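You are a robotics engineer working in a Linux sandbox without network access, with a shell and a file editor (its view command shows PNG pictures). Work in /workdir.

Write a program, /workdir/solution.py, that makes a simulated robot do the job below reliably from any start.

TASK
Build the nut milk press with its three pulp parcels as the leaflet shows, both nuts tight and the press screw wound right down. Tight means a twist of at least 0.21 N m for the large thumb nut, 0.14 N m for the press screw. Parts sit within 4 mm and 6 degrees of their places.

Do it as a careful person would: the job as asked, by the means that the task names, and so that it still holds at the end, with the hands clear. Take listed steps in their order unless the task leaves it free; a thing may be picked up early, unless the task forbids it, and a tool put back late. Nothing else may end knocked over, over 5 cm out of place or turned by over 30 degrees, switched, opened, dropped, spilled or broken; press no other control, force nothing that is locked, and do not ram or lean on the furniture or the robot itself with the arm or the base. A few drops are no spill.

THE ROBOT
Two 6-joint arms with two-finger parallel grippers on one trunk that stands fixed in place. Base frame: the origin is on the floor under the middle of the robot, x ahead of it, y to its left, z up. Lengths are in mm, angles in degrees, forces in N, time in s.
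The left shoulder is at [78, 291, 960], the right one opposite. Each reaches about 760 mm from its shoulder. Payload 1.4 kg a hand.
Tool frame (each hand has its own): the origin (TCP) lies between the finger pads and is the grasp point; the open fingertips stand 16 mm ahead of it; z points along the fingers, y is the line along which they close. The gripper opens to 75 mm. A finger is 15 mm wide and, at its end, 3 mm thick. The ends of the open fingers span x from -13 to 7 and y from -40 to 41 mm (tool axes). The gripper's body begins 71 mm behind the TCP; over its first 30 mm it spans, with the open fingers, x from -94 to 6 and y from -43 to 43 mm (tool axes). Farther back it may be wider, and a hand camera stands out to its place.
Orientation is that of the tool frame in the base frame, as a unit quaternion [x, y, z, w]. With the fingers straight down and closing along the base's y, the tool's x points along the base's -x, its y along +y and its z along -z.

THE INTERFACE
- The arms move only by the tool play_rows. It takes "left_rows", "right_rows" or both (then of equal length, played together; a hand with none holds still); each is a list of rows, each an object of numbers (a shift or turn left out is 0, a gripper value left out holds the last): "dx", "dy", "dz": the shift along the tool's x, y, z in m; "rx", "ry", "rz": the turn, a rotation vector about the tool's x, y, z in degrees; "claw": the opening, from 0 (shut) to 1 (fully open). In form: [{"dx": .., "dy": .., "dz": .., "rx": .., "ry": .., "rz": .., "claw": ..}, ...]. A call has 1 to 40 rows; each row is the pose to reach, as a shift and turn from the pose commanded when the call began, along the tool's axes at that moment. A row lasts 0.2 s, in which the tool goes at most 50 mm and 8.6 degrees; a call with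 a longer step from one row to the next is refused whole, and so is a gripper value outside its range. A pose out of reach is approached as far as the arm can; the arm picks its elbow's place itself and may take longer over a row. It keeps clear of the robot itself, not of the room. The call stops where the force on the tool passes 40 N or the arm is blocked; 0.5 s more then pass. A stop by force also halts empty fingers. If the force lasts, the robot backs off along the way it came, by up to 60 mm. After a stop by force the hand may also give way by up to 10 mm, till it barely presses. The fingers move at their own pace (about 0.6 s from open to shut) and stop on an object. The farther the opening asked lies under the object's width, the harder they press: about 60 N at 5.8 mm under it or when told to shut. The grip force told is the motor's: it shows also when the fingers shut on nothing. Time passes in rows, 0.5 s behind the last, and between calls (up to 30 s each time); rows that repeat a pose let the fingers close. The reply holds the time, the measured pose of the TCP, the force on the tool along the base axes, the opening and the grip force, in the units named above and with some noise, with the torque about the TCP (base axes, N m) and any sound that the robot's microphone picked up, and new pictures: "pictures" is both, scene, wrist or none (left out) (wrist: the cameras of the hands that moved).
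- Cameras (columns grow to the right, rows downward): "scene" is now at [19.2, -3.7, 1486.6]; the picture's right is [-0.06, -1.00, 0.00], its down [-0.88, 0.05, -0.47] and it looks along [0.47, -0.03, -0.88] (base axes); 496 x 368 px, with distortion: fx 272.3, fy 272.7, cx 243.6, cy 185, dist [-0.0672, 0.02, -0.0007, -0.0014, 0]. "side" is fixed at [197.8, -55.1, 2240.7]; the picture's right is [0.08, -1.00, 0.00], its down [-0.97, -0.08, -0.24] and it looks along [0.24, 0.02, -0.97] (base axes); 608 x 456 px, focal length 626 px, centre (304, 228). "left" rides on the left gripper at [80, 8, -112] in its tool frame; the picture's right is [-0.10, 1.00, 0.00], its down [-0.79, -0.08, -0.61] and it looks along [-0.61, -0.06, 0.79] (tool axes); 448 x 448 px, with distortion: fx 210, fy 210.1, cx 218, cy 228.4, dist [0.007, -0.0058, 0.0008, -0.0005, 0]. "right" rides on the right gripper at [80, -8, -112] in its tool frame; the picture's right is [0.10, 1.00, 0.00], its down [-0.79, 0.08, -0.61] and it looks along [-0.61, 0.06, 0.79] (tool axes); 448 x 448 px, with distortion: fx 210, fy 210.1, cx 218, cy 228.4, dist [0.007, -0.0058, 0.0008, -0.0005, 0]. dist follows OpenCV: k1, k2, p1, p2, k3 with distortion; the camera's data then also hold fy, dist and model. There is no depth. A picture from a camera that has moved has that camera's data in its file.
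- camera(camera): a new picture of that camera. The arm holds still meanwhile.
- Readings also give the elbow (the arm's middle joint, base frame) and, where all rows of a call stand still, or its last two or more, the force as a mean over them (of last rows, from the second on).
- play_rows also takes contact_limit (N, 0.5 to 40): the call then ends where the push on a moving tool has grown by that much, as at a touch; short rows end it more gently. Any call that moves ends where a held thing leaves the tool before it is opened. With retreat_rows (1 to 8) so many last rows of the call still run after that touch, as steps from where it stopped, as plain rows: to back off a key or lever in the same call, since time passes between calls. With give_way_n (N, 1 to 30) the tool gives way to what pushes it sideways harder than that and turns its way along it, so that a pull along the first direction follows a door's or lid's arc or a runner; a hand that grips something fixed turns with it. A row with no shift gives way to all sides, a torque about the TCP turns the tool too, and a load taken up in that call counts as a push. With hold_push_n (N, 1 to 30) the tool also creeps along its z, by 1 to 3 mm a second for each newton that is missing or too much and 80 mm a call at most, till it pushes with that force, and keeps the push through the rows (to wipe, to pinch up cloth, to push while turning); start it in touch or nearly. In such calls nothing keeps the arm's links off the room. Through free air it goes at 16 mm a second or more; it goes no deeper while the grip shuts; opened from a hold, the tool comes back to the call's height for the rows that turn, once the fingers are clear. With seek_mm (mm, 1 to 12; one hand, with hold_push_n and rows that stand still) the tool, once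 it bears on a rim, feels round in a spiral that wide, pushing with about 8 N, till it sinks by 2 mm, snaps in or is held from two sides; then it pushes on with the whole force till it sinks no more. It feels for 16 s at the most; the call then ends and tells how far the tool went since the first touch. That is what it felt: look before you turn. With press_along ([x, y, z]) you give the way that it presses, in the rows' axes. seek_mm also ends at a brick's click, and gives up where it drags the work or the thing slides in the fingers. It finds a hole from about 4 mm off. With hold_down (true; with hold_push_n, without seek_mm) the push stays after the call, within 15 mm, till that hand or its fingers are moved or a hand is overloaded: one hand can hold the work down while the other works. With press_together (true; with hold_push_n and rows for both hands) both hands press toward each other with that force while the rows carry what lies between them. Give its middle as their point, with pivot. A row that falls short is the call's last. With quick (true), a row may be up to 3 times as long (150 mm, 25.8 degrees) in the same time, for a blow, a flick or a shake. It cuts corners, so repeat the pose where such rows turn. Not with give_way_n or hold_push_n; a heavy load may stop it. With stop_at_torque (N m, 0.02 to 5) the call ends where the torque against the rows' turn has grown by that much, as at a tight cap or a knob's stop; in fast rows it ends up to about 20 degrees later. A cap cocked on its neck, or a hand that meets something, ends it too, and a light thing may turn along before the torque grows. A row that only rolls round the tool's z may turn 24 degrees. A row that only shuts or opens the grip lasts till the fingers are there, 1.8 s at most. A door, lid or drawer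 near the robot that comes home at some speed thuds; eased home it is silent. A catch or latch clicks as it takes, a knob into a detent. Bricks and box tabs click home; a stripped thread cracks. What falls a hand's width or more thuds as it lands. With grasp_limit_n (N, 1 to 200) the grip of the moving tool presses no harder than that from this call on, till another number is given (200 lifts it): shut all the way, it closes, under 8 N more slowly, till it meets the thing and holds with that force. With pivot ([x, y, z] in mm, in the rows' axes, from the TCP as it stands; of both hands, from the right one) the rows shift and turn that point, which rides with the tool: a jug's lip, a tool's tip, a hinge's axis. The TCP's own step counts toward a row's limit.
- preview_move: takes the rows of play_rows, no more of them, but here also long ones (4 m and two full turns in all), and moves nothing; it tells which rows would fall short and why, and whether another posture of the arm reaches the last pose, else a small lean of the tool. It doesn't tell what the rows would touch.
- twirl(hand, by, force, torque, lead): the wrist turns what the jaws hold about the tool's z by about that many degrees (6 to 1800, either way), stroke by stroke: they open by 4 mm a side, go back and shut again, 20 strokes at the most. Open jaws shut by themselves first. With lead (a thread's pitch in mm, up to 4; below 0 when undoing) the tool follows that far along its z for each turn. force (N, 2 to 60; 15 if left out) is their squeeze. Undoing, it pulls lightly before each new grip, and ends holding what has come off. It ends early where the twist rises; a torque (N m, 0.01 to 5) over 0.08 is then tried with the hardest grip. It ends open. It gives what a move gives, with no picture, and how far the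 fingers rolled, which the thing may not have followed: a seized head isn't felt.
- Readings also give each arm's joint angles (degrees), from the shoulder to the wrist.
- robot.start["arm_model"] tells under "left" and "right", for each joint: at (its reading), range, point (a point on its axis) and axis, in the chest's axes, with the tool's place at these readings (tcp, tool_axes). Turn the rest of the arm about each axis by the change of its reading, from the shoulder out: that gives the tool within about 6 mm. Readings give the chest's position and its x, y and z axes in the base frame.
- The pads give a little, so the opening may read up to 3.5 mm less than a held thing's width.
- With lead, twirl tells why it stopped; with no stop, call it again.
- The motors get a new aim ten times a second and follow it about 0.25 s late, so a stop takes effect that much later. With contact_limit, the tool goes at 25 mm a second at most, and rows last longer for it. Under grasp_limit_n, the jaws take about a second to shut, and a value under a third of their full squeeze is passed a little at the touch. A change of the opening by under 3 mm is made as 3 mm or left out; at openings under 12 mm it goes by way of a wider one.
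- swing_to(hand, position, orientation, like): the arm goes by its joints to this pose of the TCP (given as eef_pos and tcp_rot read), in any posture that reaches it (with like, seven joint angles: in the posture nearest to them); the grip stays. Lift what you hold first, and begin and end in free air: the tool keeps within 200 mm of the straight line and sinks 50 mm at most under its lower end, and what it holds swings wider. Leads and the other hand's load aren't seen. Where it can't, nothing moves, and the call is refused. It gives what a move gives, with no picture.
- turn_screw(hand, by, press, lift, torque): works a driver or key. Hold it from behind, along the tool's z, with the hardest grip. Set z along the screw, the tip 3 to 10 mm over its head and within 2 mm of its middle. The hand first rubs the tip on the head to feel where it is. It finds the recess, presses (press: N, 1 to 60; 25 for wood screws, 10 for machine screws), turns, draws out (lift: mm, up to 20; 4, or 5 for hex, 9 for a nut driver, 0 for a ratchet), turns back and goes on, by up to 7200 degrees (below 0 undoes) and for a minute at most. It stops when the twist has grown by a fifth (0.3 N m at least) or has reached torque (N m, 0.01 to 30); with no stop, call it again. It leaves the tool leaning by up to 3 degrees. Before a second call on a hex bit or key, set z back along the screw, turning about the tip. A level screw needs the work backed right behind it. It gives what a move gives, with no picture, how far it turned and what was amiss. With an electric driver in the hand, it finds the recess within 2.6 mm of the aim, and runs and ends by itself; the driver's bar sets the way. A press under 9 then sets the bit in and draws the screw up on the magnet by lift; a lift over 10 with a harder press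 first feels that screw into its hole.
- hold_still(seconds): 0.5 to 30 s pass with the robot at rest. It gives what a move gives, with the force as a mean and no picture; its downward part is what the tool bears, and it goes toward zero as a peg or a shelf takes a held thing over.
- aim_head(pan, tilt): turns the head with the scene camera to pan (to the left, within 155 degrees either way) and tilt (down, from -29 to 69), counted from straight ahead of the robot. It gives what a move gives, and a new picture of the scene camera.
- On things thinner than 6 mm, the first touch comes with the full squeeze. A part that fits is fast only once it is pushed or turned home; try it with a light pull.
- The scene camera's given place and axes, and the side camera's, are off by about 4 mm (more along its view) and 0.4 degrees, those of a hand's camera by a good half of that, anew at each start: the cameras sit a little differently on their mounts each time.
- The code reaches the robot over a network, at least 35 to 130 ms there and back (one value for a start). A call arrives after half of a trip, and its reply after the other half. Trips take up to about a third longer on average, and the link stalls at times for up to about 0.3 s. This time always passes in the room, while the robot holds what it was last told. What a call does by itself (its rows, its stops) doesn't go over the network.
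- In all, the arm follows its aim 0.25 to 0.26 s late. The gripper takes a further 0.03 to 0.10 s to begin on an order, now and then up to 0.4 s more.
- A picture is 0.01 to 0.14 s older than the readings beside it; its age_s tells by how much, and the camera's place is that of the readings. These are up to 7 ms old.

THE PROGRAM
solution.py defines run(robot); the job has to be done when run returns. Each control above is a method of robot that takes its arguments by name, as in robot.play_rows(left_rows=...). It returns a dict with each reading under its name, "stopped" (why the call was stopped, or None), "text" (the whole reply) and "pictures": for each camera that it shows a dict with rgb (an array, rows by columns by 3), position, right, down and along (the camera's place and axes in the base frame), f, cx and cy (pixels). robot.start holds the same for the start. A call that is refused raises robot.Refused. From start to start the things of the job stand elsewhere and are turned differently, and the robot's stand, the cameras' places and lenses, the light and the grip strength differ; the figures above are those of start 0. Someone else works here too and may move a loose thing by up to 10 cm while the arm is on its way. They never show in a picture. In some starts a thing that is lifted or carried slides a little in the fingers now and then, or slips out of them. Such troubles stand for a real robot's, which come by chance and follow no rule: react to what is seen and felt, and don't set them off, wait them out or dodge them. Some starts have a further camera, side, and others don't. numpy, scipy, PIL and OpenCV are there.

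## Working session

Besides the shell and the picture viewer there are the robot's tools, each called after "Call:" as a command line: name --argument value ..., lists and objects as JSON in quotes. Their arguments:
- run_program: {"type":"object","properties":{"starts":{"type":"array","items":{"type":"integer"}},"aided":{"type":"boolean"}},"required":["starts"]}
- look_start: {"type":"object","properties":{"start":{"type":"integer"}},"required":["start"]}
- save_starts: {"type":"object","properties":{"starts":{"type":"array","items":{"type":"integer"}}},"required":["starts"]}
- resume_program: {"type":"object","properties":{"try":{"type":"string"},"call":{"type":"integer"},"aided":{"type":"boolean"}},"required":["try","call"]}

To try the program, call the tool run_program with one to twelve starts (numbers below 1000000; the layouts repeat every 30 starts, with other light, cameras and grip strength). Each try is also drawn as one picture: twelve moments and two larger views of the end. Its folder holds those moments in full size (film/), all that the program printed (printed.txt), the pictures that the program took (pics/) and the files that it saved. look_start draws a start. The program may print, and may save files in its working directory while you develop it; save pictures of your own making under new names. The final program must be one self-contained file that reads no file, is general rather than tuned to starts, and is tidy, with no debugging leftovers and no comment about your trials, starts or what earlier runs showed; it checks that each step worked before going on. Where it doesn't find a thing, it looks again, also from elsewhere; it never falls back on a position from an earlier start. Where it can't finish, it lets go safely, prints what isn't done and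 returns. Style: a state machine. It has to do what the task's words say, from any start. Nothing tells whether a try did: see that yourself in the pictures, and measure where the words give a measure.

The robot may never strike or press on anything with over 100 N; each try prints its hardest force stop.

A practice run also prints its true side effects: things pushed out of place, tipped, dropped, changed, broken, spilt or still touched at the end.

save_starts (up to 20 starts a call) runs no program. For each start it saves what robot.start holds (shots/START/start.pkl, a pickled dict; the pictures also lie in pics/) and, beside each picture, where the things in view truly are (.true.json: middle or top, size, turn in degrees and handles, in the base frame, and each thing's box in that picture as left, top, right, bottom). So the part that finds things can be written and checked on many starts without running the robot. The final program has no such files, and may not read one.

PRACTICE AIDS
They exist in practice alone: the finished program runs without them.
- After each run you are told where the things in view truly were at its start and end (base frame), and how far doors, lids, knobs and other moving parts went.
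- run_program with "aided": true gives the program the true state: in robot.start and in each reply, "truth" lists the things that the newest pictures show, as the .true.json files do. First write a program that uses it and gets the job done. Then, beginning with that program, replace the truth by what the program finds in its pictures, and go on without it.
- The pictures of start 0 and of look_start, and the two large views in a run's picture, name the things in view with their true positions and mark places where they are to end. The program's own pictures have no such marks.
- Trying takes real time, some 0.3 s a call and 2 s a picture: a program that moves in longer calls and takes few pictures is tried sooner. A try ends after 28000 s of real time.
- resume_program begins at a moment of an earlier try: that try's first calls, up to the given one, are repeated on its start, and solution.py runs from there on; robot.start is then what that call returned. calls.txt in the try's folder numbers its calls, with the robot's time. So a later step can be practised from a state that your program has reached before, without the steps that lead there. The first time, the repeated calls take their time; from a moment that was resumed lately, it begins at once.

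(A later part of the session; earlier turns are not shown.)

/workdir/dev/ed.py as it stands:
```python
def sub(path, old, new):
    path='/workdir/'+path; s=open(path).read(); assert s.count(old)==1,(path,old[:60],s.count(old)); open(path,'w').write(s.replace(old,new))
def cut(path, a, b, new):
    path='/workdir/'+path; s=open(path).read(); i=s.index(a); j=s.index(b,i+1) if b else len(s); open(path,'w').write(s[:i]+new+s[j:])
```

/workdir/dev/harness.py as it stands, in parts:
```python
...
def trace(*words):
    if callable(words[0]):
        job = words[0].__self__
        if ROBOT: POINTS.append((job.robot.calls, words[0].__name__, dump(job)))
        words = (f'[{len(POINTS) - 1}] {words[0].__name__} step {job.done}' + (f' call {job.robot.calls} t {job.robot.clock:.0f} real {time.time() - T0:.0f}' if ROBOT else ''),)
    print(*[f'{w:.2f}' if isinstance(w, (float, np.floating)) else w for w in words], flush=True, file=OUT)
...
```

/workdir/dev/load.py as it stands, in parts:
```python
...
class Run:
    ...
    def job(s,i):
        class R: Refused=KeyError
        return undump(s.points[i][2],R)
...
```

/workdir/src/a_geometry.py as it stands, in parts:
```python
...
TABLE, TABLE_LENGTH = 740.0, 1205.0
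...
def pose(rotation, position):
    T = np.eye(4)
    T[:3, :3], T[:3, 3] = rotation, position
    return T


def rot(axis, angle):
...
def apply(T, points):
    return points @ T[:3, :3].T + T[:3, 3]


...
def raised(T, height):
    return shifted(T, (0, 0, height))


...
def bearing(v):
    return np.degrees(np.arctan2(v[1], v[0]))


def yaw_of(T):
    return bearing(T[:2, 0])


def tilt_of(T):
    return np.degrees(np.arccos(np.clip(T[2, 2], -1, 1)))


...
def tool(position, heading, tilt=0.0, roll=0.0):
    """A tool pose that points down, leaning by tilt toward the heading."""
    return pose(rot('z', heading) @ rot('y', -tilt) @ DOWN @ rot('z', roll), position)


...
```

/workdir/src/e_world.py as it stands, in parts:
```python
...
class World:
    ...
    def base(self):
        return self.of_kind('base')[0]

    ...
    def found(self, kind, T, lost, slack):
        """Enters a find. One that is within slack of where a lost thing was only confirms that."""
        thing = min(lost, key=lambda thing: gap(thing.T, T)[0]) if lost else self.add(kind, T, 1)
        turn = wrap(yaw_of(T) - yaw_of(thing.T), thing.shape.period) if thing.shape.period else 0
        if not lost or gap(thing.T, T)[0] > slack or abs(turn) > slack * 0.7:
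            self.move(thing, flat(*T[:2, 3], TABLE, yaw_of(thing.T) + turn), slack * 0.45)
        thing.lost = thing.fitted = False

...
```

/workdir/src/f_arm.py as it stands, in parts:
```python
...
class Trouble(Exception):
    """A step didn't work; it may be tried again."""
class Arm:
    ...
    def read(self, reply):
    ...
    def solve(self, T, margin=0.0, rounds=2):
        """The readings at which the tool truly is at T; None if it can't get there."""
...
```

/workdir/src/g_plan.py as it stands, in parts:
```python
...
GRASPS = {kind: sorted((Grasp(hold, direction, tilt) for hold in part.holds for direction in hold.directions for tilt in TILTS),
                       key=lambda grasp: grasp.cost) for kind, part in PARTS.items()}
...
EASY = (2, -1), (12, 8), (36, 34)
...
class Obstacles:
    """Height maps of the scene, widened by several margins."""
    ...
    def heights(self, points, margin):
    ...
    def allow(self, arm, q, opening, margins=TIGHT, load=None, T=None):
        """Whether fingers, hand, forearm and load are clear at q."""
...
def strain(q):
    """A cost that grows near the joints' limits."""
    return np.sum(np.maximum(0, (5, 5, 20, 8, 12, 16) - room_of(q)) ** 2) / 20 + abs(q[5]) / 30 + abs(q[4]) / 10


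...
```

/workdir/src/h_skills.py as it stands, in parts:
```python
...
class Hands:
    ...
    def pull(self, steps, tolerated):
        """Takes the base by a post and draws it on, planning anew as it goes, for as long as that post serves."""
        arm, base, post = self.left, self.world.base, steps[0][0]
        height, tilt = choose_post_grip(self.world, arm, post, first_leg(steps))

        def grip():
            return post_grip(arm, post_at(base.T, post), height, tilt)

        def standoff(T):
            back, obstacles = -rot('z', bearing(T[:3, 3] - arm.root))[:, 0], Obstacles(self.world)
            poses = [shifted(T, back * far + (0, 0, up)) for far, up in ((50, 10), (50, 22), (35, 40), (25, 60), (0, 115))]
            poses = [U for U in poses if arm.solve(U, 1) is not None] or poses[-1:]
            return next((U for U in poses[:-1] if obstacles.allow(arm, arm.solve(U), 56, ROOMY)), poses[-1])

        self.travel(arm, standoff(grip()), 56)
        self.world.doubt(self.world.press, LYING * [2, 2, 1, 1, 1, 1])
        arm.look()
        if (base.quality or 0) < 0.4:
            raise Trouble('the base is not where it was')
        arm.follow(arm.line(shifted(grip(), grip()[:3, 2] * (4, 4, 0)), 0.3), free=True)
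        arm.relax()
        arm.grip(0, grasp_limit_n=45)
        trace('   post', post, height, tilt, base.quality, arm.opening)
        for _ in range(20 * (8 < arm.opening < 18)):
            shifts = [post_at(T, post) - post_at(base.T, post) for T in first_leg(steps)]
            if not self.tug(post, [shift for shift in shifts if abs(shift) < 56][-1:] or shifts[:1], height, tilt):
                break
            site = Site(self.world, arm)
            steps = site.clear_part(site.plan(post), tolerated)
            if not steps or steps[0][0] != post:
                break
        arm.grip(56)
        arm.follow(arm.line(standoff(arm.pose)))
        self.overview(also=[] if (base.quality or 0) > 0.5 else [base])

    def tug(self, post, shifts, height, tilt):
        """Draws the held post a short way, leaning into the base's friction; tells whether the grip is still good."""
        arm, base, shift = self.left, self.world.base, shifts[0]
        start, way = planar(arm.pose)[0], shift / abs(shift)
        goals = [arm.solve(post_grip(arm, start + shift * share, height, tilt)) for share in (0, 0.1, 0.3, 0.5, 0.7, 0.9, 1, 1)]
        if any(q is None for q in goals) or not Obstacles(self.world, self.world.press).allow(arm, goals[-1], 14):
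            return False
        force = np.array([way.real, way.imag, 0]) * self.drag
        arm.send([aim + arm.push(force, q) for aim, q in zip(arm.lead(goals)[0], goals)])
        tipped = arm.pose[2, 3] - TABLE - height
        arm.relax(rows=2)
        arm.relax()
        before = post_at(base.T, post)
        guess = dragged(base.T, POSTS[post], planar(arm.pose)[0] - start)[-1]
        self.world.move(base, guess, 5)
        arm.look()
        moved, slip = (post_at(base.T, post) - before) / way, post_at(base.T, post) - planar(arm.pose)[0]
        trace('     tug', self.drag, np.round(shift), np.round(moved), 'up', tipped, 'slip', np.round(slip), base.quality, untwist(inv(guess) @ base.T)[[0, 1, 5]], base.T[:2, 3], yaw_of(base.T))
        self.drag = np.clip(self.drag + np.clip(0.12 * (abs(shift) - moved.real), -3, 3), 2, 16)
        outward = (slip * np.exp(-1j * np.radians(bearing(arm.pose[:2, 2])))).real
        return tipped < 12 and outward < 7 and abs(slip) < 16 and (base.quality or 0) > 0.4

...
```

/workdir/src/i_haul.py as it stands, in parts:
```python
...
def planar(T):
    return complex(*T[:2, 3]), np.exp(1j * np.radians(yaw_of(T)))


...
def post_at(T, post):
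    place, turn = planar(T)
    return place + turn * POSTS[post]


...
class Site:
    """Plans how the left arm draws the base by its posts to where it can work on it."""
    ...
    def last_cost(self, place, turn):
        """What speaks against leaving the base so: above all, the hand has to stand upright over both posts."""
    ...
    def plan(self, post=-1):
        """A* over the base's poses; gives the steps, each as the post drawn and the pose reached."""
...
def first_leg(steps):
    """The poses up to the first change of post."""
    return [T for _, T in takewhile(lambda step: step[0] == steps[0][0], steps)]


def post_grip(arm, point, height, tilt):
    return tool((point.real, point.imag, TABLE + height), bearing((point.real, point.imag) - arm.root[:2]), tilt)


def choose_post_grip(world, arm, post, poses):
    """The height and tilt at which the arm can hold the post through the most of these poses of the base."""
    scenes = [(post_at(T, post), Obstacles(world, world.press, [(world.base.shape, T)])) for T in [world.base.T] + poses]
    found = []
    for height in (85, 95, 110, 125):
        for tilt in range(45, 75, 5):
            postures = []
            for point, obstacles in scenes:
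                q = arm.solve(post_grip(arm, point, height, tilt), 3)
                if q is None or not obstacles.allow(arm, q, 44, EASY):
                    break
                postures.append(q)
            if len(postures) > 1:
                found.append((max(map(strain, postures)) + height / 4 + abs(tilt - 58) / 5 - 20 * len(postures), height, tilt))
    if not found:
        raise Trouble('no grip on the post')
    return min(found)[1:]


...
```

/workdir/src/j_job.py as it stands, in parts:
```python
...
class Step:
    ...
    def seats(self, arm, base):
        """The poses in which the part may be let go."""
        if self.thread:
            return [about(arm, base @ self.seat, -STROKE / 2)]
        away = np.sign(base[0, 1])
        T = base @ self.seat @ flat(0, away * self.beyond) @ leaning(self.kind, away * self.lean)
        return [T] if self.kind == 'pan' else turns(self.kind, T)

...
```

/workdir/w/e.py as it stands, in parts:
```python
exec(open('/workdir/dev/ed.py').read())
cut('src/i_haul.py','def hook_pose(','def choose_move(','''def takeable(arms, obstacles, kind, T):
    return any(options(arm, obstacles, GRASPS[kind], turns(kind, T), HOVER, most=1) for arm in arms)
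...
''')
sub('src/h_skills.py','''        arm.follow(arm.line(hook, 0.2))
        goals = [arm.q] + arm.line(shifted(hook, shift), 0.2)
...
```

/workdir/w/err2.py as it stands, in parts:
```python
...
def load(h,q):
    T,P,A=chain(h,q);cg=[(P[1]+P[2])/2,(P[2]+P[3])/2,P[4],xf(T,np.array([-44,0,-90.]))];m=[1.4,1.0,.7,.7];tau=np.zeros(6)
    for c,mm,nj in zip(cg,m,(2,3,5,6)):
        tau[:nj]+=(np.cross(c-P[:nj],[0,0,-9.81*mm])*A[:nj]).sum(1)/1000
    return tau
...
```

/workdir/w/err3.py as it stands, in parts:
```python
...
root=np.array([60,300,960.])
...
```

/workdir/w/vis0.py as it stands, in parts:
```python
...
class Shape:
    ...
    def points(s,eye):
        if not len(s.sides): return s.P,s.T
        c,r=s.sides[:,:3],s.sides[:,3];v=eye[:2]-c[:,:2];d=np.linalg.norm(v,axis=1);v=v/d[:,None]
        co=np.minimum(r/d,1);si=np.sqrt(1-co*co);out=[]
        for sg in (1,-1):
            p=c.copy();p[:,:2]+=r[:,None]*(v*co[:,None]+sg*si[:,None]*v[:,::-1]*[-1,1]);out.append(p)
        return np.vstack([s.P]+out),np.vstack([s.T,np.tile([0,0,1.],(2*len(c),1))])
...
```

```bash
cd /workdir; export OMP_NUM_THREADS=1 OPENBLAS_NUM_THREADS=1; cat > w/t1.py <<'E'
exec(open('/workdir/dev/load.py').read())
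for s in (128,129,131,136):
    r=Run(f'027_start{s}')
    idx=[i for i,p in enumerate(r.points) if 'place_base' in str(p[1])]
    J=r.job(idx[-2]); w=J.world; arm=J.left
    site=Site(w,arm); steps=site.plan(); base=w.base
    print(s,'near',w.near_edge,'reach',site.reach,'last',site.last_cost(*[np.array([x]) for x in planar(base.T)]),[site.last_cost(*[np.array([x]) for x in planar(T)]) for _,T in steps],[p for p,_ in steps])
    post=steps[0][0]
    for T in [base.T]+first_leg(steps):
        p=post_at(T,post); ob=Obstacles(w,w.press,[(base.shape,T)])
        print('  post at',np.round(p),abs(p-site.root),np.angle(p-site.root,deg=True))
        for h in (85,95,110,125):
            print('   ',h,[ (t,'-' if (q:=arm.solve(post_grip(arm,p,h,t),3)) is None else 'ok' if ob.allow(arm,q,44,EASY) else 'obs') for t in range(30,75,5)])
E
python w/t1.py; grep -h "post [01] " runs/023_start*/trace.txt | awk '{print $3,$4}' | sort | uniq -c
```

```text
128 near 296.81708 reach 356 last [15.03] [array([0.42])] [np.int64(0)]
  post at (446+267j) 387.6407241441329 -4.889232712510073
    85 [(30, 'obs'), (35, 'obs'), (40, 'obs'), (45, 'obs'), (50, 'obs'), (55, 'obs'), (60, 'obs'), (65, 'ok'), (70, '-')]
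    95 [(30, 'obs'), (35, 'obs'), (40, 'obs'), (45, 'obs'), (50, 'obs'), (55, 'obs'), (60, 'obs'), (65, 'ok'), (70, '-')]
    110 [(30, 'obs'), (35, 'obs'), (40, 'obs'), (45, 'obs'), (50, 'obs'), (55, 'obs'), (60, 'obs'), (65, 'ok'), (70, '-')]
    125 [(30, 'obs'), (35, 'obs'), (40, 'obs'), (45, 'obs'), (50, 'obs'), (55, 'obs'), (60, 'ok'), (65, 'ok'), (70, '-')]
  post at (406+267j) 347.8029798615921 -5.450858650943001
    85 [(30, 'obs'), (35, 'obs'), (40, 'obs'), (45, 'obs'), (50, 'obs'), (55, '-'), (60, '-'), (65, '-'), (70, '-')]
    95 [(30, 'obs'), (35, 'obs'), (40, 'obs'), (45, 'obs'), (50, 'obs'), (55, '-'), (60, '-'), (65, '-'), (70, '-')]
    110 [(30, 'obs'), (35, 'obs'), (40, 'obs'), (45, 'obs'), (50, 'obs'), (55, 'obs'), (60, '-'), (65, '-'), (70, '-')]
    125 [(30, 'obs'), (35, 'obs'), (40, 'obs'), (45, 'obs'), (50, 'obs'), (55, 'obs'), (60, '-'), (65, '-'), (70, '-')]
129 near 237.5 reach 338 last [5.68] [array([2.48])] [np.int64(1)]
  post at (404+352j) 348.09971351506175 8.60770697100483
    85 [(30, 'obs'), (35, 'obs'), (40, 'obs'), (45, 'obs'), (50, 'obs'), (55, 'obs'), (60, '-'), (65, '-'), (70, '-')]
    95 [(30, 'obs'), (35, 'obs'), (40, 'obs'), (45, 'obs'), (50, 'obs'), (55, 'obs'), (60, '-'), (65, '-'), (70, '-')]
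    110 [(30, 'obs'), (35, 'obs'), (40, 'obs'), (45, 'obs'), (50, 'obs'), (55, 'obs'), (60, '-'), (65, '-'), (70, '-')]
    125 [(30, 'obs'), (35, 'obs'), (40, 'obs'), (45, 'obs'), (50, 'obs'), (55, 'obs'), (60, '-'), (65, '-'), (70, '-')]
  post at (386+352j) 330.3134472865106 9.075015432522806
    85 [(30, 'obs'), (35, 'obs'), (40, 'obs'), (45, 'obs'), (50, 'obs'), (55, '-'), (60, '-'), (65, '-'), (70, '-')]
    95 [(30, 'obs'), (35, 'obs'), (40, 'obs'), (45, 'obs'), (50, 'obs'), (55, '-'), (60, '-'), (65, '-'), (70, '-')]
    110 [(30, 'obs'), (35, 'obs'), (40, 'obs'), (45, 'obs'), (50, 'obs'), (55, '-'), (60, '-'), (65, '-'), (70, '-')]
    125 [(30, 'obs'), (35, 'obs'), (40, 'obs'), (45, 'obs'), (50, 'obs'), (55, '-'), (60, '-'), (65, '-'), (70, '-')]
131 near 232.5 reach 350 last [9.75] [array([0.06])] [np.int64(1)]
  post at (428+237j) 373.1841717693712 -9.75158751807669
    85 [(30, 'obs'), (35, 'obs'), (40, 'obs'), (45, 'obs'), (50, 'obs'), (55, 'obs'), (60, 'obs'), (65, '-'), (70, '-')]
    95 [(30, 'obs'), (35, 'obs'), (40, 'obs'), (45, 'obs'), (50, 'obs'), (55, 'obs'), (60, 'obs'), (65, '-'), (70, '-')]
    110 [(30, 'obs'), (35, 'obs'), (40, 'obs'), (45, 'obs'), (50, 'obs'), (55, 'obs'), (60, 'ok'), (65, 'ok'), (70, '-')]
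    125 [(30, 'obs'), (35, 'obs'), (40, 'obs'), (45, 'obs'), (50, 'obs'), (55, 'ok'), (60, 'ok'), (65, 'ok'), (70, '-')]
  post at (388+237j) 333.8308739847673 -10.91448088601703
    85 [(30, 'obs'), (35, 'obs'), (40, 'obs'), (45, 'obs'), (50, 'obs'), (55, '-'), (60, '-'), (65, '-'), (70, '-')]
    95 [(30, 'obs'), (35, 'obs'), (40, 'obs'), (45, 'obs'), (50, 'obs'), (55, '-'), (60, '-'), (65, '-'), (70, '-')]
    110 [(30, 'obs'), (35, 'obs'), (40, 'obs'), (45, 'obs'), (50, 'obs'), (55, '-'), (60, '-'), (65, '-'), (70, '-')]
    125 [(30, 'obs'), (35, 'obs'), (40, 'obs'), (45, 'obs'), (50, 'obs'), (55, 'obs'), (60, '-'), (65, '-'), (70, '-')]
136 near 177.5 reach 356 last [5.87] [array([0.71])] [np.int64(1)]
  post at (427+316j) 367.7499924915809 2.5671430967759474
    85 [(30, 'obs'), (35, 'obs'), (40, 'obs'), (45, 'obs'), (50, 'obs'), (55, 'obs'), (60, '-'), (65, '-'), (70, '-')]
    95 [(30, 'obs'), (35, 'obs'), (40, 'obs'), (45, 'obs'), (50, 'obs'), (55, 'obs'), (60, '-'), (65, '-'), (70, '-')]
    110 [(30, 'obs'), (35, 'obs'), (40, 'obs'), (45, 'obs'), (50, 'obs'), (55, 'obs'), (60, 'obs'), (65, '-'), (70, '-')]
    125 [(30, 'obs'), (35, 'obs'), (40, 'obs'), (45, 'obs'), (50, 'obs'), (55, 'ok'), (60, 'ok'), (65, '-'), (70, '-')]
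  post at (387+316j) 327.79503186851616 2.8803018440172554
    85 [(30, 'obs'), (35, 'obs'), (40, 'obs'), (45, 'obs'), (50, '-'), (55, '-'), (60, '-'), (65, '-'), (70, '-')]
    95 [(30, 'obs'), (35, 'obs'), (40, 'obs'), (45, 'obs'), (50, '-'), (55, '-'), (60, '-'), (65, '-'), (70, '-')]
    110 [(30, 'obs'), (35, 'obs'), (40, 'obs'), (45, 'obs'), (50, 'obs'), (55, '-'), (60, '-'), (65, '-'), (70, '-')]
    125 [(30, 'obs'), (35, 'obs'), (40, 'obs'), (45, 'obs'), (50, 'obs'), (55, '-'), (60, '-'), (65, '-'), (70, '-')]
      7 125 55
     14 125 60
     10 85 65
```

```bash
cd /workdir; export OMP_NUM_THREADS=1 OPENBLAS_NUM_THREADS=1; grep -h "post [01] " runs/027_start*/trace.txt | awk '{print $3,$4}' | sort | uniq -c; for d in runs/023_start* runs/027_start*; do echo $d $(grep "   base " $d/trace.txt | tail -1) ; done; cat > w/t1.py <<'E'
exec(open('/workdir/dev/load.py').read())
def pg(arm, point, height, tilt, veer):
    return tool((point.real, point.imag, TABLE + height), bearing((point.real, point.imag) - arm.root[:2])+veer, tilt)
for s in (128,129,131,136):
    r=Run(f'027_start{s}')
    idx=[i for i,p in enumerate(r.points) if 'place_base' in str(p[1])]
    J=r.job(idx[-2]); w=J.world; arm=J.left
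    site=Site(w,arm); steps=site.plan(); base=w.base
    post=steps[0][0]
    for T in first_leg(steps):
        p=post_at(T,post); ob=Obstacles(w,w.press,[(base.shape,T)])
        print(s,'  post',post,'at',np.round(p),abs(p-site.root),np.angle(p-site.root,deg=True), arm.errors[6:12])
        for veer in (-35,-25,-15,0,15,25,35):
          for h in (95,125):
            print('   ',veer,h,' '.join( f"{t}:{'---' if (q:=arm.solve(pg(arm,p,h,t,veer),3)) is None else '%3d'%strain(q) if ob.allow(arm,q,44,EASY) else 'obs'}" for t in range(45,80,5)))
E
python w/t1.py
```

```text
     13 125 55
     11 125 60
      6 85 65
runs/023_start114 base [382.3 349.7] -85.52 374 [373.5 360.6]
runs/023_start115 base [347. 393.4] -73.86 356 [346.6 341. ]
runs/023_start116 base [378.9 402.5] -74.94 394 [379.8 371.5]
runs/023_start117 base [437.3 367.8] 100.73 382 [369.3 367.4]
runs/023_start118 base [404.5 297.2] -87.33 392 [380.1 389.6]
runs/023_start119 base [344.6 382.5] -76.62 358 [342.6 334.3]
runs/023_start120 base [396.7 334.7] -82.61 384 [376.8 381.4]
runs/023_start121 base [357.5 376. ] -72.67 364 [344.3 353.2]
runs/023_start122 base [342.2 164.3] -118.17 374 [358.3 350.9]
runs/023_start123 base [398.7 327.7] -88.95 394 [385.8 374.8]
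runs/023_start124 base [387.4 412.3] -73.57 398 [390.2 382.6]
runs/023_start125 base [351.4 382.9] -71.65 350 [341.2 348.6]
runs/027_start126 base [397.7 338. ] -83.44 396 [380.2 380.6]
runs/027_start127 base [358.6 336.1] -79.51 354 [337.3 348. ]
runs/027_start128 base [438.5 367.6] 110.49 356 [387.6 351.3]
runs/027_start129 base [333.1 423.8] -61.32 338 [335.3 348.1]
runs/027_start130 base [422.2 414.6] 114.50 398 [377.3 352.9]
runs/027_start131 base [378.2 324.7] -76.66 350 [346.6 373.2]
runs/027_start132 base [354.8 398.2] -73.27 372 [354.8 349.8]
runs/027_start133 base [376. 368.8] -74.36 384 [359.5 369.5]
runs/027_start134 base [417.4 435.5] 112.80 384 [370.8 363.6]
runs/027_start135 base [389.3 322.4] -88.60 390 [374.7 367.2]
runs/027_start136 base [353.6 385.4] -59.16 356 [324.5 367.7]
runs/027_start137 base [452.3 202.3] 79.44 394 [394.6 382.5]
128   post 0 at (406+267j) 347.8029798615921 -5.450858650943001 [-0.4  -0.21  0.28 -2.48  1.27 -2.19]
    -35 95 45:obs 50:obs 55:obs 60:obs 65:obs 70:--- 75:---
    -35 125 45:obs 50:obs 55:obs 60: 10 65: 14 70:--- 75:---
    -25 95 45:obs 50:obs 55:obs 60:obs 65:--- 70:--- 75:---
    -25 125 45:obs 50:obs 55:  9 60: 14 65:--- 70:--- 75:---
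    -15 95 45:obs 50:obs 55:obs 60:--- 65:--- 70:--- 75:---
    -15 125 45:obs 50:obs 55: 11 60:--- 65:--- 70:--- 75:---
    0 95 45:obs 50:obs 55:--- 60:--- 65:--- 70:--- 75:---
    0 125 45:obs 50:obs 55:obs 60:--- 65:--- 70:--- 75:---
    15 95 45:obs 50:obs 55:obs 60:--- 65:--- 70:--- 75:---
    15 125 45:obs 50:obs 55: 10 60:--- 65:--- 70:--- 75:---
    25 95 45:obs 50:obs 55:obs 60:obs 65:--- 70:--- 75:---
    25 125 45:obs 50:obs 55:  8 60: 13 65:--- 70:--- 75:---
    35 95 45:obs 50:obs 55:obs 60:obs 65: 15 70:--- 75:---
    35 125 45:obs 50:obs 55:  6 60:  9 65: 13 70: 18 75:---
129   post 1 at (386+352j) 330.3134472865106 9.075015432522806 [-0.08  0.06  0.37 -3.11  1.64  4.3 ]
    -35 95 45:obs 50:obs 55:obs 60:obs 65:--- 70:--- 75:---
    -35 125 45:obs 50:obs 55:  7 60: 12 65: 17 70:--- 75:---
    -25 95 45:obs 50:obs 55:obs 60:--- 65:--- 70:--- 75:---
    -25 125 45:obs 50:obs 55: 11 60: 17 65:--- 70:--- 75:---
    -15 95 45:obs 50:obs 55:--- 60:--- 65:--- 70:--- 75:---
    -15 125 45:obs 50:obs 55:obs 60:--- 65:--- 70:--- 75:---
    0 95 45:obs 50:obs 55:--- 60:--- 65:--- 70:--- 75:---
    0 125 45:obs 50:obs 55:--- 60:--- 65:--- 70:--- 75:---
    15 95 45:obs 50:obs 55:--- 60:--- 65:--- 70:--- 75:---
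    15 125 45:obs 50:obs 55: 13 60:--- 65:--- 70:--- 75:---
    25 95 45:obs 50:obs 55:obs 60:--- 65:--- 70:--- 75:---
    25 125 45:obs 50:obs 55: 11 60: 17 65:--- 70:--- 75:---
    35 95 45:obs 50:obs 55:obs 60:obs 65:--- 70:--- 75:---
    35 125 45:obs 50:obs 55:  7 60: 11 65: 17 70:--- 75:---
131   post 1 at (388+237j) 333.8308739847673 -10.91448088601703 [ 0.16  0.03  0.02 -3.04 -0.23 -1.12]
    -35 95 45:obs 50:obs 55:obs 60:obs 65:obs 70:--- 75:---
    -35 125 45:obs 50:obs 55:obs 60: 10 65: 15 70:--- 75:---
    -25 95 45:obs 50:obs 55:obs 60:--- 65:--- 70:--- 75:---
    -25 125 45:obs 50:obs 55:obs 60: 15 65:--- 70:--- 75:---
    -15 95 45:obs 50:obs 55:obs 60:--- 65:--- 70:--- 75:---
    -15 125 45:obs 50:obs 55: 12 60:--- 65:--- 70:--- 75:---
    0 95 45:obs 50:obs 55:--- 60:--- 65:--- 70:--- 75:---
    0 125 45:obs 50:obs 55:obs 60:--- 65:--- 70:--- 75:---
    15 95 45:obs 50:obs 55:obs 60:--- 65:--- 70:--- 75:---
    15 125 45:obs 50:obs 55: 12 60:--- 65:--- 70:--- 75:---
    25 95 45:obs 50:obs 55:obs 60:--- 65:--- 70:--- 75:---
    25 125 45:obs 50:obs 55:obs 60: 15 65:--- 70:--- 75:---
    35 95 45:obs 50:obs 55:obs 60:obs 65: 17 70:--- 75:---
    35 125 45:obs 50:obs 55:  7 60: 10 65: 15 70:--- 75:---
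136   post 1 at (387+316j) 327.79503186851616 2.8803018440172554 [-0.66  0.07 -0.24 -1.72  0.69 -3.06]
    -35 95 45:obs 50:obs 55:obs 60:--- 65:--- 70:--- 75:---
    -35 125 45:obs 50:obs 55:obs 60: 15 65:--- 70:--- 75:---
    -25 95 45:obs 50:obs 55:--- 60:--- 65:--- 70:--- 75:---
    -25 125 45:obs 50:obs 55: 14 60:--- 65:--- 70:--- 75:---
    -15 95 45:obs 50:obs 55:--- 60:--- 65:--- 70:--- 75:---
    -15 125 45:obs 50:obs 55:--- 60:--- 65:--- 70:--- 75:---
    0 95 45:obs 50:--- 55:--- 60:--- 65:--- 70:--- 75:---
    0 125 45:obs 50:obs 55:--- 60:--- 65:--- 70:--- 75:---
    15 95 45:obs 50:obs 55:--- 60:--- 65:--- 70:--- 75:---
    15 125 45:obs 50:obs 55:obs 60:--- 65:--- 70:--- 75:---
    25 95 45:obs 50:obs 55:obs 60:--- 65:--- 70:--- 75:---
    25 125 45:obs 50:obs 55: 12 60:--- 65:--- 70:--- 75:---
    35 95 45:obs 50:obs 55:obs 60:obs 65:--- 70:--- 75:---
    35 125 45:obs 50:obs 55:  8 60: 12 65: 18 70:--- 75:---
```

```bash
cd /workdir; export OMP_NUM_THREADS=1 OPENBLAS_NUM_THREADS=1; cat > w/e1.py <<'E'
exec(open('/workdir/dev/ed.py').read())
sub('src/i_haul.py','''def post_grip(arm, point, height, tilt):
    return tool((point.real, point.imag, TABLE + height), bearing((point.real, point.imag) - arm.root[:2]), tilt)
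''','''def post_grip(arm, point, height, tilt, veer):
    return tool((point.real, point.imag, TABLE + height), bearing((point.real, point.imag) - arm.root[:2]) + veer, tilt)
''')
sub('src/i_haul.py','''    """The height and tilt at which the arm can hold the post through the most of these poses of the base."""''',
'''    """The height, tilt and veer with which the arm can hold the post through the most of these poses of the base."""''')
cut('src/i_haul.py','''    for height in (85, 95, 110, 125):''','''    if not found:
        raise Trouble('no grip on the post')''','''    for height, tilt, veer in product((85, 95, 110, 125), range(45, 75, 5), (0, -25, 25, -40, 40)):
        postures = []
        for point, obstacles in scenes:
            q = arm.solve(post_grip(arm, point, height, tilt, veer), 3)
            if q is None or not obstacles.allow(arm, q, 44, EASY):
                break
            postures.append(q)
        if len(postures) > 1:
            cost = max(map(strain, postures)) + height / 4 + abs(tilt - 58) / 5 + abs(veer) / 2.5 - 20 * len(postures)
            found.append((cost, height, tilt, veer))
''')
E
python w/e1.py; cat dev/ed.py; sed -n 1,20p src/a_geometry.py; grep -n -A22 "^def choose_post_grip" src/i_haul.py; tail -30 runs/027_start135/trace.txt | head -20 | cut -c1-170; grep -n "Trouble" runs/027_start133/trace.txt | head -2; tail -42 runs/027_start133/trace.txt | head -24 | cut -c1-170
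```

```text
def sub(path, old, new):
    path='/workdir/'+path; s=open(path).read(); assert s.count(old)==1,(path,old[:60],s.count(old)); open(path,'w').write(s.replace(old,new))
def cut(path, a, b, new):
    path='/workdir/'+path; s=open(path).read(); i=s.index(a); j=s.index(b,i+1) if b else len(s); open(path,'w').write(s[:i]+new+s[j:])
from contextlib import suppress
from copy import copy
from functools import cached_property
from itertools import takewhile

import cv2
import numpy as np

TABLE, TABLE_LENGTH = 740.0, 1205.0


# ------------------------------------------------------------------ geometry (mm, degrees)

def pose(rotation, position):
    T = np.eye(4)
    T[:3, :3], T[:3, 3] = rotation, position
    return T


def rot(axis, angle):
160:def choose_post_grip(world, arm, post, poses):
161-    """The height, tilt and veer with which the arm can hold the post through the most of these poses of the base."""
162-    scenes = [(post_at(T, post), Obstacles(world, world.press, [(world.base.shape, T)])) for T in [world.base.T] + poses]
163-    found = []
164-    for height, tilt, veer in product((85, 95, 110, 125), range(45, 75, 5), (0, -25, 25, -40, 40)):
165-        postures = []
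166-        for point, obstacles in scenes:
167-            q = arm.solve(post_grip(arm, point, height, tilt, veer), 3)
168-            if q is None or not obstacles.allow(arm, q, 44, EASY):
169-                break
170-            postures.append(q)
171-        if len(postures) > 1:
172-            cost = max(map(strain, postures)) + height / 4 + abs(tilt - 58) / 5 + abs(veer) / 2.5 - 20 * len(postures)
173-            found.append((cost, height, tilt, veer))
174-    if not found:
175-        raise Trouble('no grip on the post')
176-    return min(found)[1:]
177-
178-
179-def takeable(arms, obstacles, kind, T):
180-    return any(options(arm, obstacles, GRASPS[kind], turns(kind, T), HOVER, most=1) for arm in arms)
181-
182-
   missing []
[97] fetch step 13 call 1115 t 1653 real 1736
Trouble: no grasp for setting the collar in
[98] recover step 13 call 1115 t 1653 real 1737
[99] search step 13 call 1118 t 1657 real 1739
   missing []
[100] fetch step 13 call 1118 t 1657 real 1739
Trouble: no grasp for setting the collar in
[101] recover step 13 call 1118 t 1657 real 1739
[102] search step 13 call 1121 t 1661 real 1741
   missing []
[103] fetch step 13 call 1121 t 1661 real 1741
Trouble: no grasp for setting the collar in
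[104] recover step 13 call 1121 t 1661 real 1742
[105] search step 13 call 1124 t 1664 real 1744
   missing []
[106] fetch step 13 call 1124 t 1664 real 1744
Trouble: no grasp for setting the collar in
[107] recover step 13 call 1124 t 1664 real 1744
[108] search step 13 call 1127 t 1668 real 1746
141:Trouble: out of the left arm's reach
144:Trouble: out of the left arm's reach
     held 0.79 0.73 0.80 0.74 [ 0.1  0.  -0.2  0.   0.2 -0. ]
   down [-1.9  0.7  1.  -0.3  0.3  0.3]
[16] check step 1 call 261 t 359 real 455
   lies 0.82 0.74 [-0.8 -1.5] let go [-0.8 -1.8  0.5]
   free 0.83 0.75 [-0.8 -2.3  1.2] 0.84 False
[17] advance step 1 call 263 t 360 real 457
Step 2 done: sieve
[18] fetch step 2 call 263 t 360 real 457
   fetch pan best 0.23 plan None
   shift pan left 33.98 tilt 38 0 -67 [603.7 -72.8] -90.27 [466. 112.] -30.00
   confirm pan 0.78 False 0.00
     trim [3.7 3.1 3.9 2.9] 3.08
     trim [2.2 1.4] 1.44
   at grasp [-1.   0.9 -0.5 -0.2 -0.4 -0. ]
   closed 21.40 58.60
     held 0.75 0.60 0.76 0.69 [-5.5  2.3 -5.   1.2 13.3  0.4]
   lifted 0.75 [ -1.   -4.7  -9.4 -15.2  -0.6  -0.8] z 10.42
Trouble: out of the left arm's reach
[19] recover step 2 call 278 t 380 real 477
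   shift pan left 100.07 tilt 38 0 -67 [569.5 -43.7] -91.76 [466. 112.] -30.00
Trouble: out of the left arm's reach
[20] recover step 2 call 283 t 388 real 486
   shift pan left 100.08 tilt 38 0 -67 [569.8 -44. ] -91.76 [466. 112.] -30.00
Trouble: out of the left arm's reach
```

```bash
cd /workdir; export OMP_NUM_THREADS=1 OPENBLAS_NUM_THREADS=1; cat > w/e1.py <<'E'
exec(open('/workdir/dev/ed.py').read())
sub('src/a_geometry.py','from itertools import takewhile','from itertools import product, takewhile')
sub('src/h_skills.py','''        height, tilt = choose_post_grip(self.world, arm, post, first_leg(steps))

        def grip():
            return post_grip(arm, post_at(base.T, post), height, tilt)

        def standoff(T):
            back, obstacles = -rot('z', bearing(T[:3, 3] - arm.root))[:, 0], Obstacles(self.world)
''','''        style = choose_post_grip(self.world, arm, post, first_leg(steps))

        def grip():
            return post_grip(arm, post_at(base.T, post), *style)

        def standoff(T):
            back, obstacles = -rot('z', bearing(T[:3, 2]))[:, 0], Obstacles(self.world)
''')
sub('src/h_skills.py',"trace('   post', post, height, tilt, base.quality, arm.opening)","trace('   post', post, *style, base.quality, arm.opening)")
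sub('src/h_skills.py',"or shifts[:1], height, tilt):","or shifts[:1], style):")
sub('src/h_skills.py',"def tug(self, post, shifts, height, tilt):","def tug(self, post, shifts, style):")
sub('src/h_skills.py',"post_grip(arm, start + shift * share, height, tilt))","post_grip(arm, start + shift * share, *style))")
sub('src/h_skills.py',"tipped = arm.pose[2, 3] - TABLE - height","tipped = arm.pose[2, 3] - TABLE - style[0]")
E
python w/e1.py; grep -n -A3 "^def bearing" src/a_geometry.py; cat > w/t1.py <<'E'
exec(open('/workdir/dev/load.py').read())
r=Run('027_start135'); J=r.job(96); w=J.world; arm=J.left; st=J.step
print(r.points[96][:2], w.base.T[:3,3], yaw_of(w.base.T), tilt_of(w.base.T), w.wall, [(t.kind,t.T[:3,3]) for t in w.things if t.kind in('screw','holder','nut','collar')])
ob=Obstacles(w,[])
for g in GRASPS['collar']:
    out=[]
    for T in st.seats(arm,w.base.T):
        q,h=(arm.solve(raised(T@g.T,z),1.5,rounds=1) for z in (0,st.rise))
        out.append('-' if q is None else '^' if h is None else 'E' if ob.allow(arm,q,32,EASY,T=T@g.T) else 'T' if ob.allow(arm,q,32,T=T@g.T) else 'x')
    print(g.tilt,''.join(out))
T=st.seats(arm,w.base.T)[6]; print(T[:3,3]); 
for g in GRASPS['collar'][:1]:
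    U=T@g.T; half=ob.FINGER+(0,16,0); P=apply(U,np.vstack([half,half*(1,-1,1)])); print((P[:,2]-ob.heights(P,2)).min())
print([(t.kind,t.T[:3,3],tilt_of(t.T)) for t in w.things if t.fitted])
E
python w/t1.py; bash dev/tr.sh 027_start135 84 95
```

```text
72:def bearing(v):
73-    return np.degrees(np.arctan2(v[1], v[0]))
74-
75-
(1115, 'search') [391.38 323.91 739.33] -89.13114934794595 0.7191726071693109 789.0 [('nut', array([ 403.  , -195.99,  739.83])), ('nut', array([ 453.1 , -267.77,  739.93])), ('collar', array([414.81, 421.79, 932.21])), ('screw', array([451.85, 142.3 , 741.08])), ('collar', array([ 395.03, -339.09,  740.17])), ('holder', array([451.73, 141.83, 739.7 ]))]
0 xxxxxxxxxxxxxx--------xx
8 xxxxxxxxxxxxxx--------xx
-8 x^^^^-^^^^xxxx-------xxx
15 xxxxxxxxxxxxx---------xx
-15 x^-------^^xxx-------xxx
22 xxxxxxxxxxxx^---------^x
-22 ^---------^xxx-------xxx
30 xxxxxxxxxxxx^----------x
-30 ^----------xxx-------xxx
38 xxxxxxxxxxxx-----------^
45 xxxxxxxxxxx^------------
50 xxxxxxxxxxx^------------
55 xxxxxxxxxxx-------------
[418.44 227.21 931.61]
-1.3626383767787047
[('parcel', array([417.97, 323.58, 846.37]), np.float64(0.7481367508709656)), ('parcel', array([421.22, 323.94, 822.11]), np.float64(0.6482786036056966)), ('parcel', array([417.98, 325.82, 870.32]), np.float64(0.6633197366036503)), ('pan', array([418.17, 326.12, 806.09]), np.float64(0.14783893409924462)), ('short rack', array([422.74, 324.88, 812.54]), np.float64(0.6459350629387203)), ('rack', array([419.15, 326.18, 838.05]), np.float64(0.9723051402087097)), ('board', array([417.18, 325.29, 886.28]), np.float64(0.9473777440337652)), ('bar', array([417.02, 325.31, 919.42]), np.float64(0.7685332333917139)), ('rack', array([415.74, 325.81, 862.96]), np.float64(0.9780755020882305)), ('block', array([416.33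, 323.54, 896.82]), np.float64(0.7778359299630139)), ('collar', array([414.81, 421.79, 932.21]), np.float64(0.7191726071693109)), ('sieve', array([327.11, 322.65, 777.57]), np.float64(0.5811230164630445)), ('cup', array([333.15, 321.61, 753.86]), np.float64(0.27588135549263776))]
[84] fit step 11 call 1042 t 1559 real 1635
     held 0.83 0.73 0.83 0.73 [ 0.1  0.  -0.4 -0.7  0.1  0.3]
     held 0.83 0.73 0.83 0.73 [-0.1 -0.   0.2  0.2 -0.1 -0.1]
   hover 0.83 0.80 [ 1.1  0.1  2.3  0.1 -0.   0.3]
     align [1.7 1.2 0.3]
     held 0.82 0.72 0.82 0.72 [-0.   0.   0.1  0.3 -0.  -0.1]
   hover 0.82 0.80 [-0.1 -0.1  1.5  0.1  0.2  0.1]
     align [0.4]
   lowered [ -0.1   0.8 -10.6   2.    0.1   0. ]
     held 0.82 0.71 0.82 0.71 [-0.   0.   0.   0.2 -0.  -0.1]
   seen 0.82 [ -0.1   0.6 -10.2   2.    0.1   0.1] proud -9.41
     held 0.82 0.73 0.83 0.73 [-0.1  0.2  0.3  1.3 -0.1 -0.5]
   down [ 0.9  0.1  1.4 -0.8  0.  -0.1]
[85] check step 11 call 1063 t 1585 real 1677
   lies 0.80 0.69 [-1.4  0.4] let go [-1.1  0.3  0.5]
   free 0.80 0.70 [-0.9  0.3  0.6] 0.75 False
[86] advance step 11 call 1065 t 1585 real 1679
Step 12 done: bar
[87] fetch step 12 call 1065 t 1585 real 1679
   fetch collar best 0.76 plan 5.36
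   take tilt 0 0 0 [382.1 -88.1] -150.00
   confirm collar 0.86 False 0.00
     trim [ 4.1  7.7 15.9 16.1] 16.13
     trim [12.5 11.8 10.9  5.9] 6.14
   at grasp [-3.4 -4.9 -1.4 -0.4  0.7  0.7]
   closed 19.50 26.20
     held 0.82 0.71 0.84 0.73 [ 0.3 -0.1 -0.7 -0.9  0.9 -0. ]
   lifted 0.82 [-2.  -0.  -0.9  0.1 -0.1  0. ] z 20.38
[88] fit step 12 call 1084 t 1614 real 1702
     held 0.81 0.63 0.81 0.63 [-0.5 -0.1  1.7 -0.5 -1.6  0. ]
     held 0.80 0.59 0.80 0.60 [-0.7 -0.3  2.3 -0.5 -3.3  0. ]
   hover 0.80 0.79 [-1.3  1.3  2.4  0.4  0.5  0.1]
     align [1.9 1.4 1.  0.4]
     held 0.83 0.68 0.83 0.68 [-0.6 -0.2  1.7 -0.4 -2.1  0. ]
   hover 0.83 0.79 [-0.  -0.1  2.4  0.  -0.1  0.2]
     align [0.1]
   lowered [ -1.   -0.1 -11.3  -0.    2.1   0.2]
     held 0.80 0.68 0.81 0.70 [-1.1 -0.2  2.6  0.1 -2.4  0. ]
   seen 0.77 [ -0.9   0.3 -11.7   0.1   2.2   0.2] proud -11.33
     held 0.82 0.68 0.82 0.68 [-0.1 -0.   0.9  0.4 -2.5  0. ]
   down [-1.   0.9  1.8  0.3 -0.6  0.1]
[89] check step 12 call 1106 t 1642 real 1728
   lies 0.82 0.70 [-0.6 -0.7] let go [-0.6 -0.6 -0.2]
   free 0.82 0.70 [-0.7 -0.5  0.1] 2.28 False
[90] advance step 12 call 1108 t 1642 real 1730
Step 13 done: collar
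[91] fetch step 13 call 1108 t 1642 real 1730
Trouble: no grasp for setting the collar in
[92] recover step 13 call 1108 t 1642 real 1730
[93] search step 13 call 1112 t 1650 real 1734
   missing []
[94] fetch step 13 call 1112 t 1650 real 1734
Trouble: no grasp for setting the collar in
```

```bash
cd /workdir; grep -n -B9 "do not get down\|jaws missed\|passed its limit\|does not reach along" runs/027_start126/trace.txt | grep -v "^--" | grep -v "recover\|search\|missing" | cut -c1-150 | head -120
```

```text
165-   lies 0.84 0.80 [ 0.1 -1.7] let go [ 0.  -1.8  0.4]
166-   free 0.84 0.81 [-0.  -2.   0.7] 0.15 False
167-[24] advance step 1 call 329 t 469 real 577
168-Step 2 done: sieve
169-[25] fetch step 2 call 329 t 469 real 577
170-   fetch pan best 0.22 plan None
171-   shift pan right 82.33 tilt 38 0 -67 [ 692.5 -129.2] -80.40 [522. 112.] -15.00
172-   confirm pan 0.75 True 0.00
173-     trim [11.7  6.3 13.5 17.3] 13.43
174:     ~ 338 {'stops so far': '1, the hardest at 40 N', 'stopped in row 4 (right hand)': 'the force on the tool passed its limit at 40 N (the readin
175:Trouble: the right arm was stopped: stopped in row 4 (right hand): the force on the tool passed its limit at 40 N (the readings are from after the
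252-     ~ 392 {'stops so far': '1, the hardest at 40 N'}
253-     trim [ 9.4 10.7 11.  10.9] 12.10
254-     ~ 393 {'stops so far': '1, the hardest at 40 N'}
255-     ~ 394 {'stops so far': '1, the hardest at 40 N'}
256-     ~ 395 {'stops so far': '1, the hardest at 40 N'}
257-     ~ 396 {'stops so far': '1, the hardest at 40 N'}
258-     ~ 397 {'stops so far': '1, the hardest at 40 N'}
259-     trim [16.4 17.8 17.4 17.5] 17.37
260-   at grasp [  3.7 -10.4 -13.4   1.8   0.9   0.1]
261:Trouble: the fingers do not get down beside the pan
292-     ~ 420 {'stops so far': '1, the hardest at 40 N'}
293-     trim [ 9.5 11.2  9.8 10. ] 10.02
294-   at grasp [ 1.4 -7.9 -6.   1.4  0.2 -0.1]
295-     ~ 421 {'stops so far': '1, the hardest at 40 N'}
296-     ~ 422 {'stops so far': '1, the hardest at 40 N'}
297-     ~ 423 {'stops so far': '1, the hardest at 40 N'}
298-   closed 0.00 36.40
299-     ~ 424 {'stops so far': '1, the hardest at 40 N'}
300-     ~ 425 {'stops so far': '1, the hardest at 40 N'}
301:Trouble: the jaws missed the pan
332-     ~ 448 {'stops so far': '1, the hardest at 40 N'}
333-     trim [ 9.  11.8 12.3 11.2] 11.15
334-   at grasp [ 3.2 -8.4 -6.6  1.6  0.1  0.4]
335-     ~ 449 {'stops so far': '1, the hardest at 40 N'}
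336-     ~ 450 {'stops so far': '1, the hardest at 40 N'}
337-     ~ 451 {'stops so far': '1, the hardest at 40 N'}
338-   closed 0.00 41.50
339-     ~ 452 {'stops so far': '1, the hardest at 40 N'}
340-     ~ 453 {'stops so far': '1, the hardest at 40 N'}
341:Trouble: the jaws missed the pan
366-     ~ 471 {'stops so far': '1, the hardest at 40 N'}
367-     trim [7.2 5.  6.8 6.7] 7.24
368-     ~ 472 {'stops so far': '1, the hardest at 40 N'}
369-     ~ 473 {'stops so far': '1, the hardest at 40 N'}
370-     ~ 474 {'stops so far': '1, the hardest at 40 N'}
371-     ~ 475 {'stops so far': '1, the hardest at 40 N'}
372-     ~ 476 {'stops so far': '1, the hardest at 40 N'}
373-     trim [12.9 19.5 19.4 19.3] 18.68
374-   at grasp [  8.7 -11.3 -12.1   1.4   1.2   1.1]
375:Trouble: the fingers do not get down beside the pan
486-     ~ 549 {'stops so far': '1, the hardest at 40 N'}
487-     ~ 550 {'stops so far': '1, the hardest at 40 N'}
488-     ~ 551 {'stops so far': '1, the hardest at 40 N'}
489-   now at False [ 593.2 -324.3] 110.11
490-[65] fetch step 3 call 551 t 933 real 1013
491-   fetch short rack best 31.83 plan None
492-   shift short rack right 59.49 tilt -15 30 0 [ 593.2 -324.3] 110.11 [340. -42.] 90.00
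493-     ~ 552 {'stops so far': '1, the hardest at 40 N'}
494-   confirm short rack 0.84 False 0.00
495:Trouble: the right arm does not reach along a line
1067-     ~ 952 {'stops so far': '1, the hardest at 40 N'}
1068-     trim [6.  7.9 7.8 4.6] 4.40
1069-     ~ 953 {'stops so far': '1, the hardest at 40 N'}
1070-     ~ 954 {'stops so far': '1, the hardest at 40 N'}
1071-     ~ 955 {'stops so far': '1, the hardest at 40 N'}
1072-     ~ 956 {'stops so far': '1, the hardest at 40 N'}
1073-     ~ 957 {'stops so far': '1, the hardest at 40 N'}
1074-     trim [13.8 14.3 14.3 14.3] 14.25
1075-   at grasp [ 3.9  9.5 -9.9 -1.8  0.6 -0.2]
1076:Trouble: the fingers do not get down beside the board
1101-     ~ 975 {'stops so far': '1, the hardest at 40 N'}
1102-     trim [13.2  5.4  7.8  8.5] 8.81
1103-     ~ 976 {'stops so far': '1, the hardest at 40 N'}
1104-     ~ 977 {'stops so far': '1, the hardest at 40 N'}
1105-     ~ 978 {'stops so far': '1, the hardest at 40 N'}
1106-     ~ 979 {'stops so far': '1, the hardest at 40 N'}
1107-     ~ 980 {'stops so far': '1, the hardest at 40 N'}
1108-     trim [14.1 14.2 14.7 14.4] 14.81
1109-   at grasp [-9.1 -8.2 -8.3  1.3 -0.4 -0.8]
1110:Trouble: the fingers do not get down beside the board
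1135-     ~ 998 {'stops so far': '1, the hardest at 40 N'}
1136-     trim [7.9 9.3 7.3 4.1] 5.65
1137-     ~ 999 {'stops so far': '1, the hardest at 40 N'}
1138-     ~ 1000 {'stops so far': '1, the hardest at 40 N'}
1139-     ~ 1001 {'stops so far': '1, the hardest at 40 N'}
1140-     ~ 1002 {'stops so far': '1, the hardest at 40 N'}
1141-     ~ 1003 {'stops so far': '1, the hardest at 40 N'}
1142-     trim [16.6 16.3 14.7 15.2] 15.11
1143-   at grasp [  4.    9.2 -11.3  -1.2   0.8  -0.1]
1144:Trouble: the fingers do not get down beside the board
1160-     ~ 1017 {'stops so far': '1, the hardest at 40 N'}
1161-     trim [ 5.2 10.7  7.7  6. ] 6.02
1162-     ~ 1018 {'stops so far': '1, the hardest at 40 N'}
1163-     ~ 1019 {'stops so far': '1, the hardest at 40 N'}
1164-     ~ 1020 {'stops so far': '1, the hardest at 40 N'}
1165-     ~ 1021 {'stops so far': '1, the hardest at 40 N'}
1166-     ~ 1022 {'stops so far': '1, the hardest at 40 N'}
1167-     trim [15.5 15.4 15.3 15.1] 15.54
1168-   at grasp [  5.8   9.5 -10.9  -1.7   1.5  -0.2]
1169:Trouble: the fingers do not get down beside the board
1451-     ~ 1221 {'stops so far': '1, the hardest at 40 N'}
1452-     trim [ 5.5 11.5 11.9  8. ] 6.80
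1453-   at grasp [-4.5 -3.2 -3.9 -0.3  0.2 -0.2]
1454-     ~ 1222 {'stops so far': '1, the hardest at 40 N'}
1455-     ~ 1223 {'stops so far': '1, the hardest at 40 N'}
1456-     ~ 1224 {'stops so far': '1, the hardest at 40 N'}
1457-   closed 0.00 39.00
1458-     ~ 1225 {'stops so far': '1, the hardest at 40 N'}
1459-     ~ 1226 {'stops so far': '1, the hardest at 40 N'}
1460:Trouble: the jaws missed the bar
```

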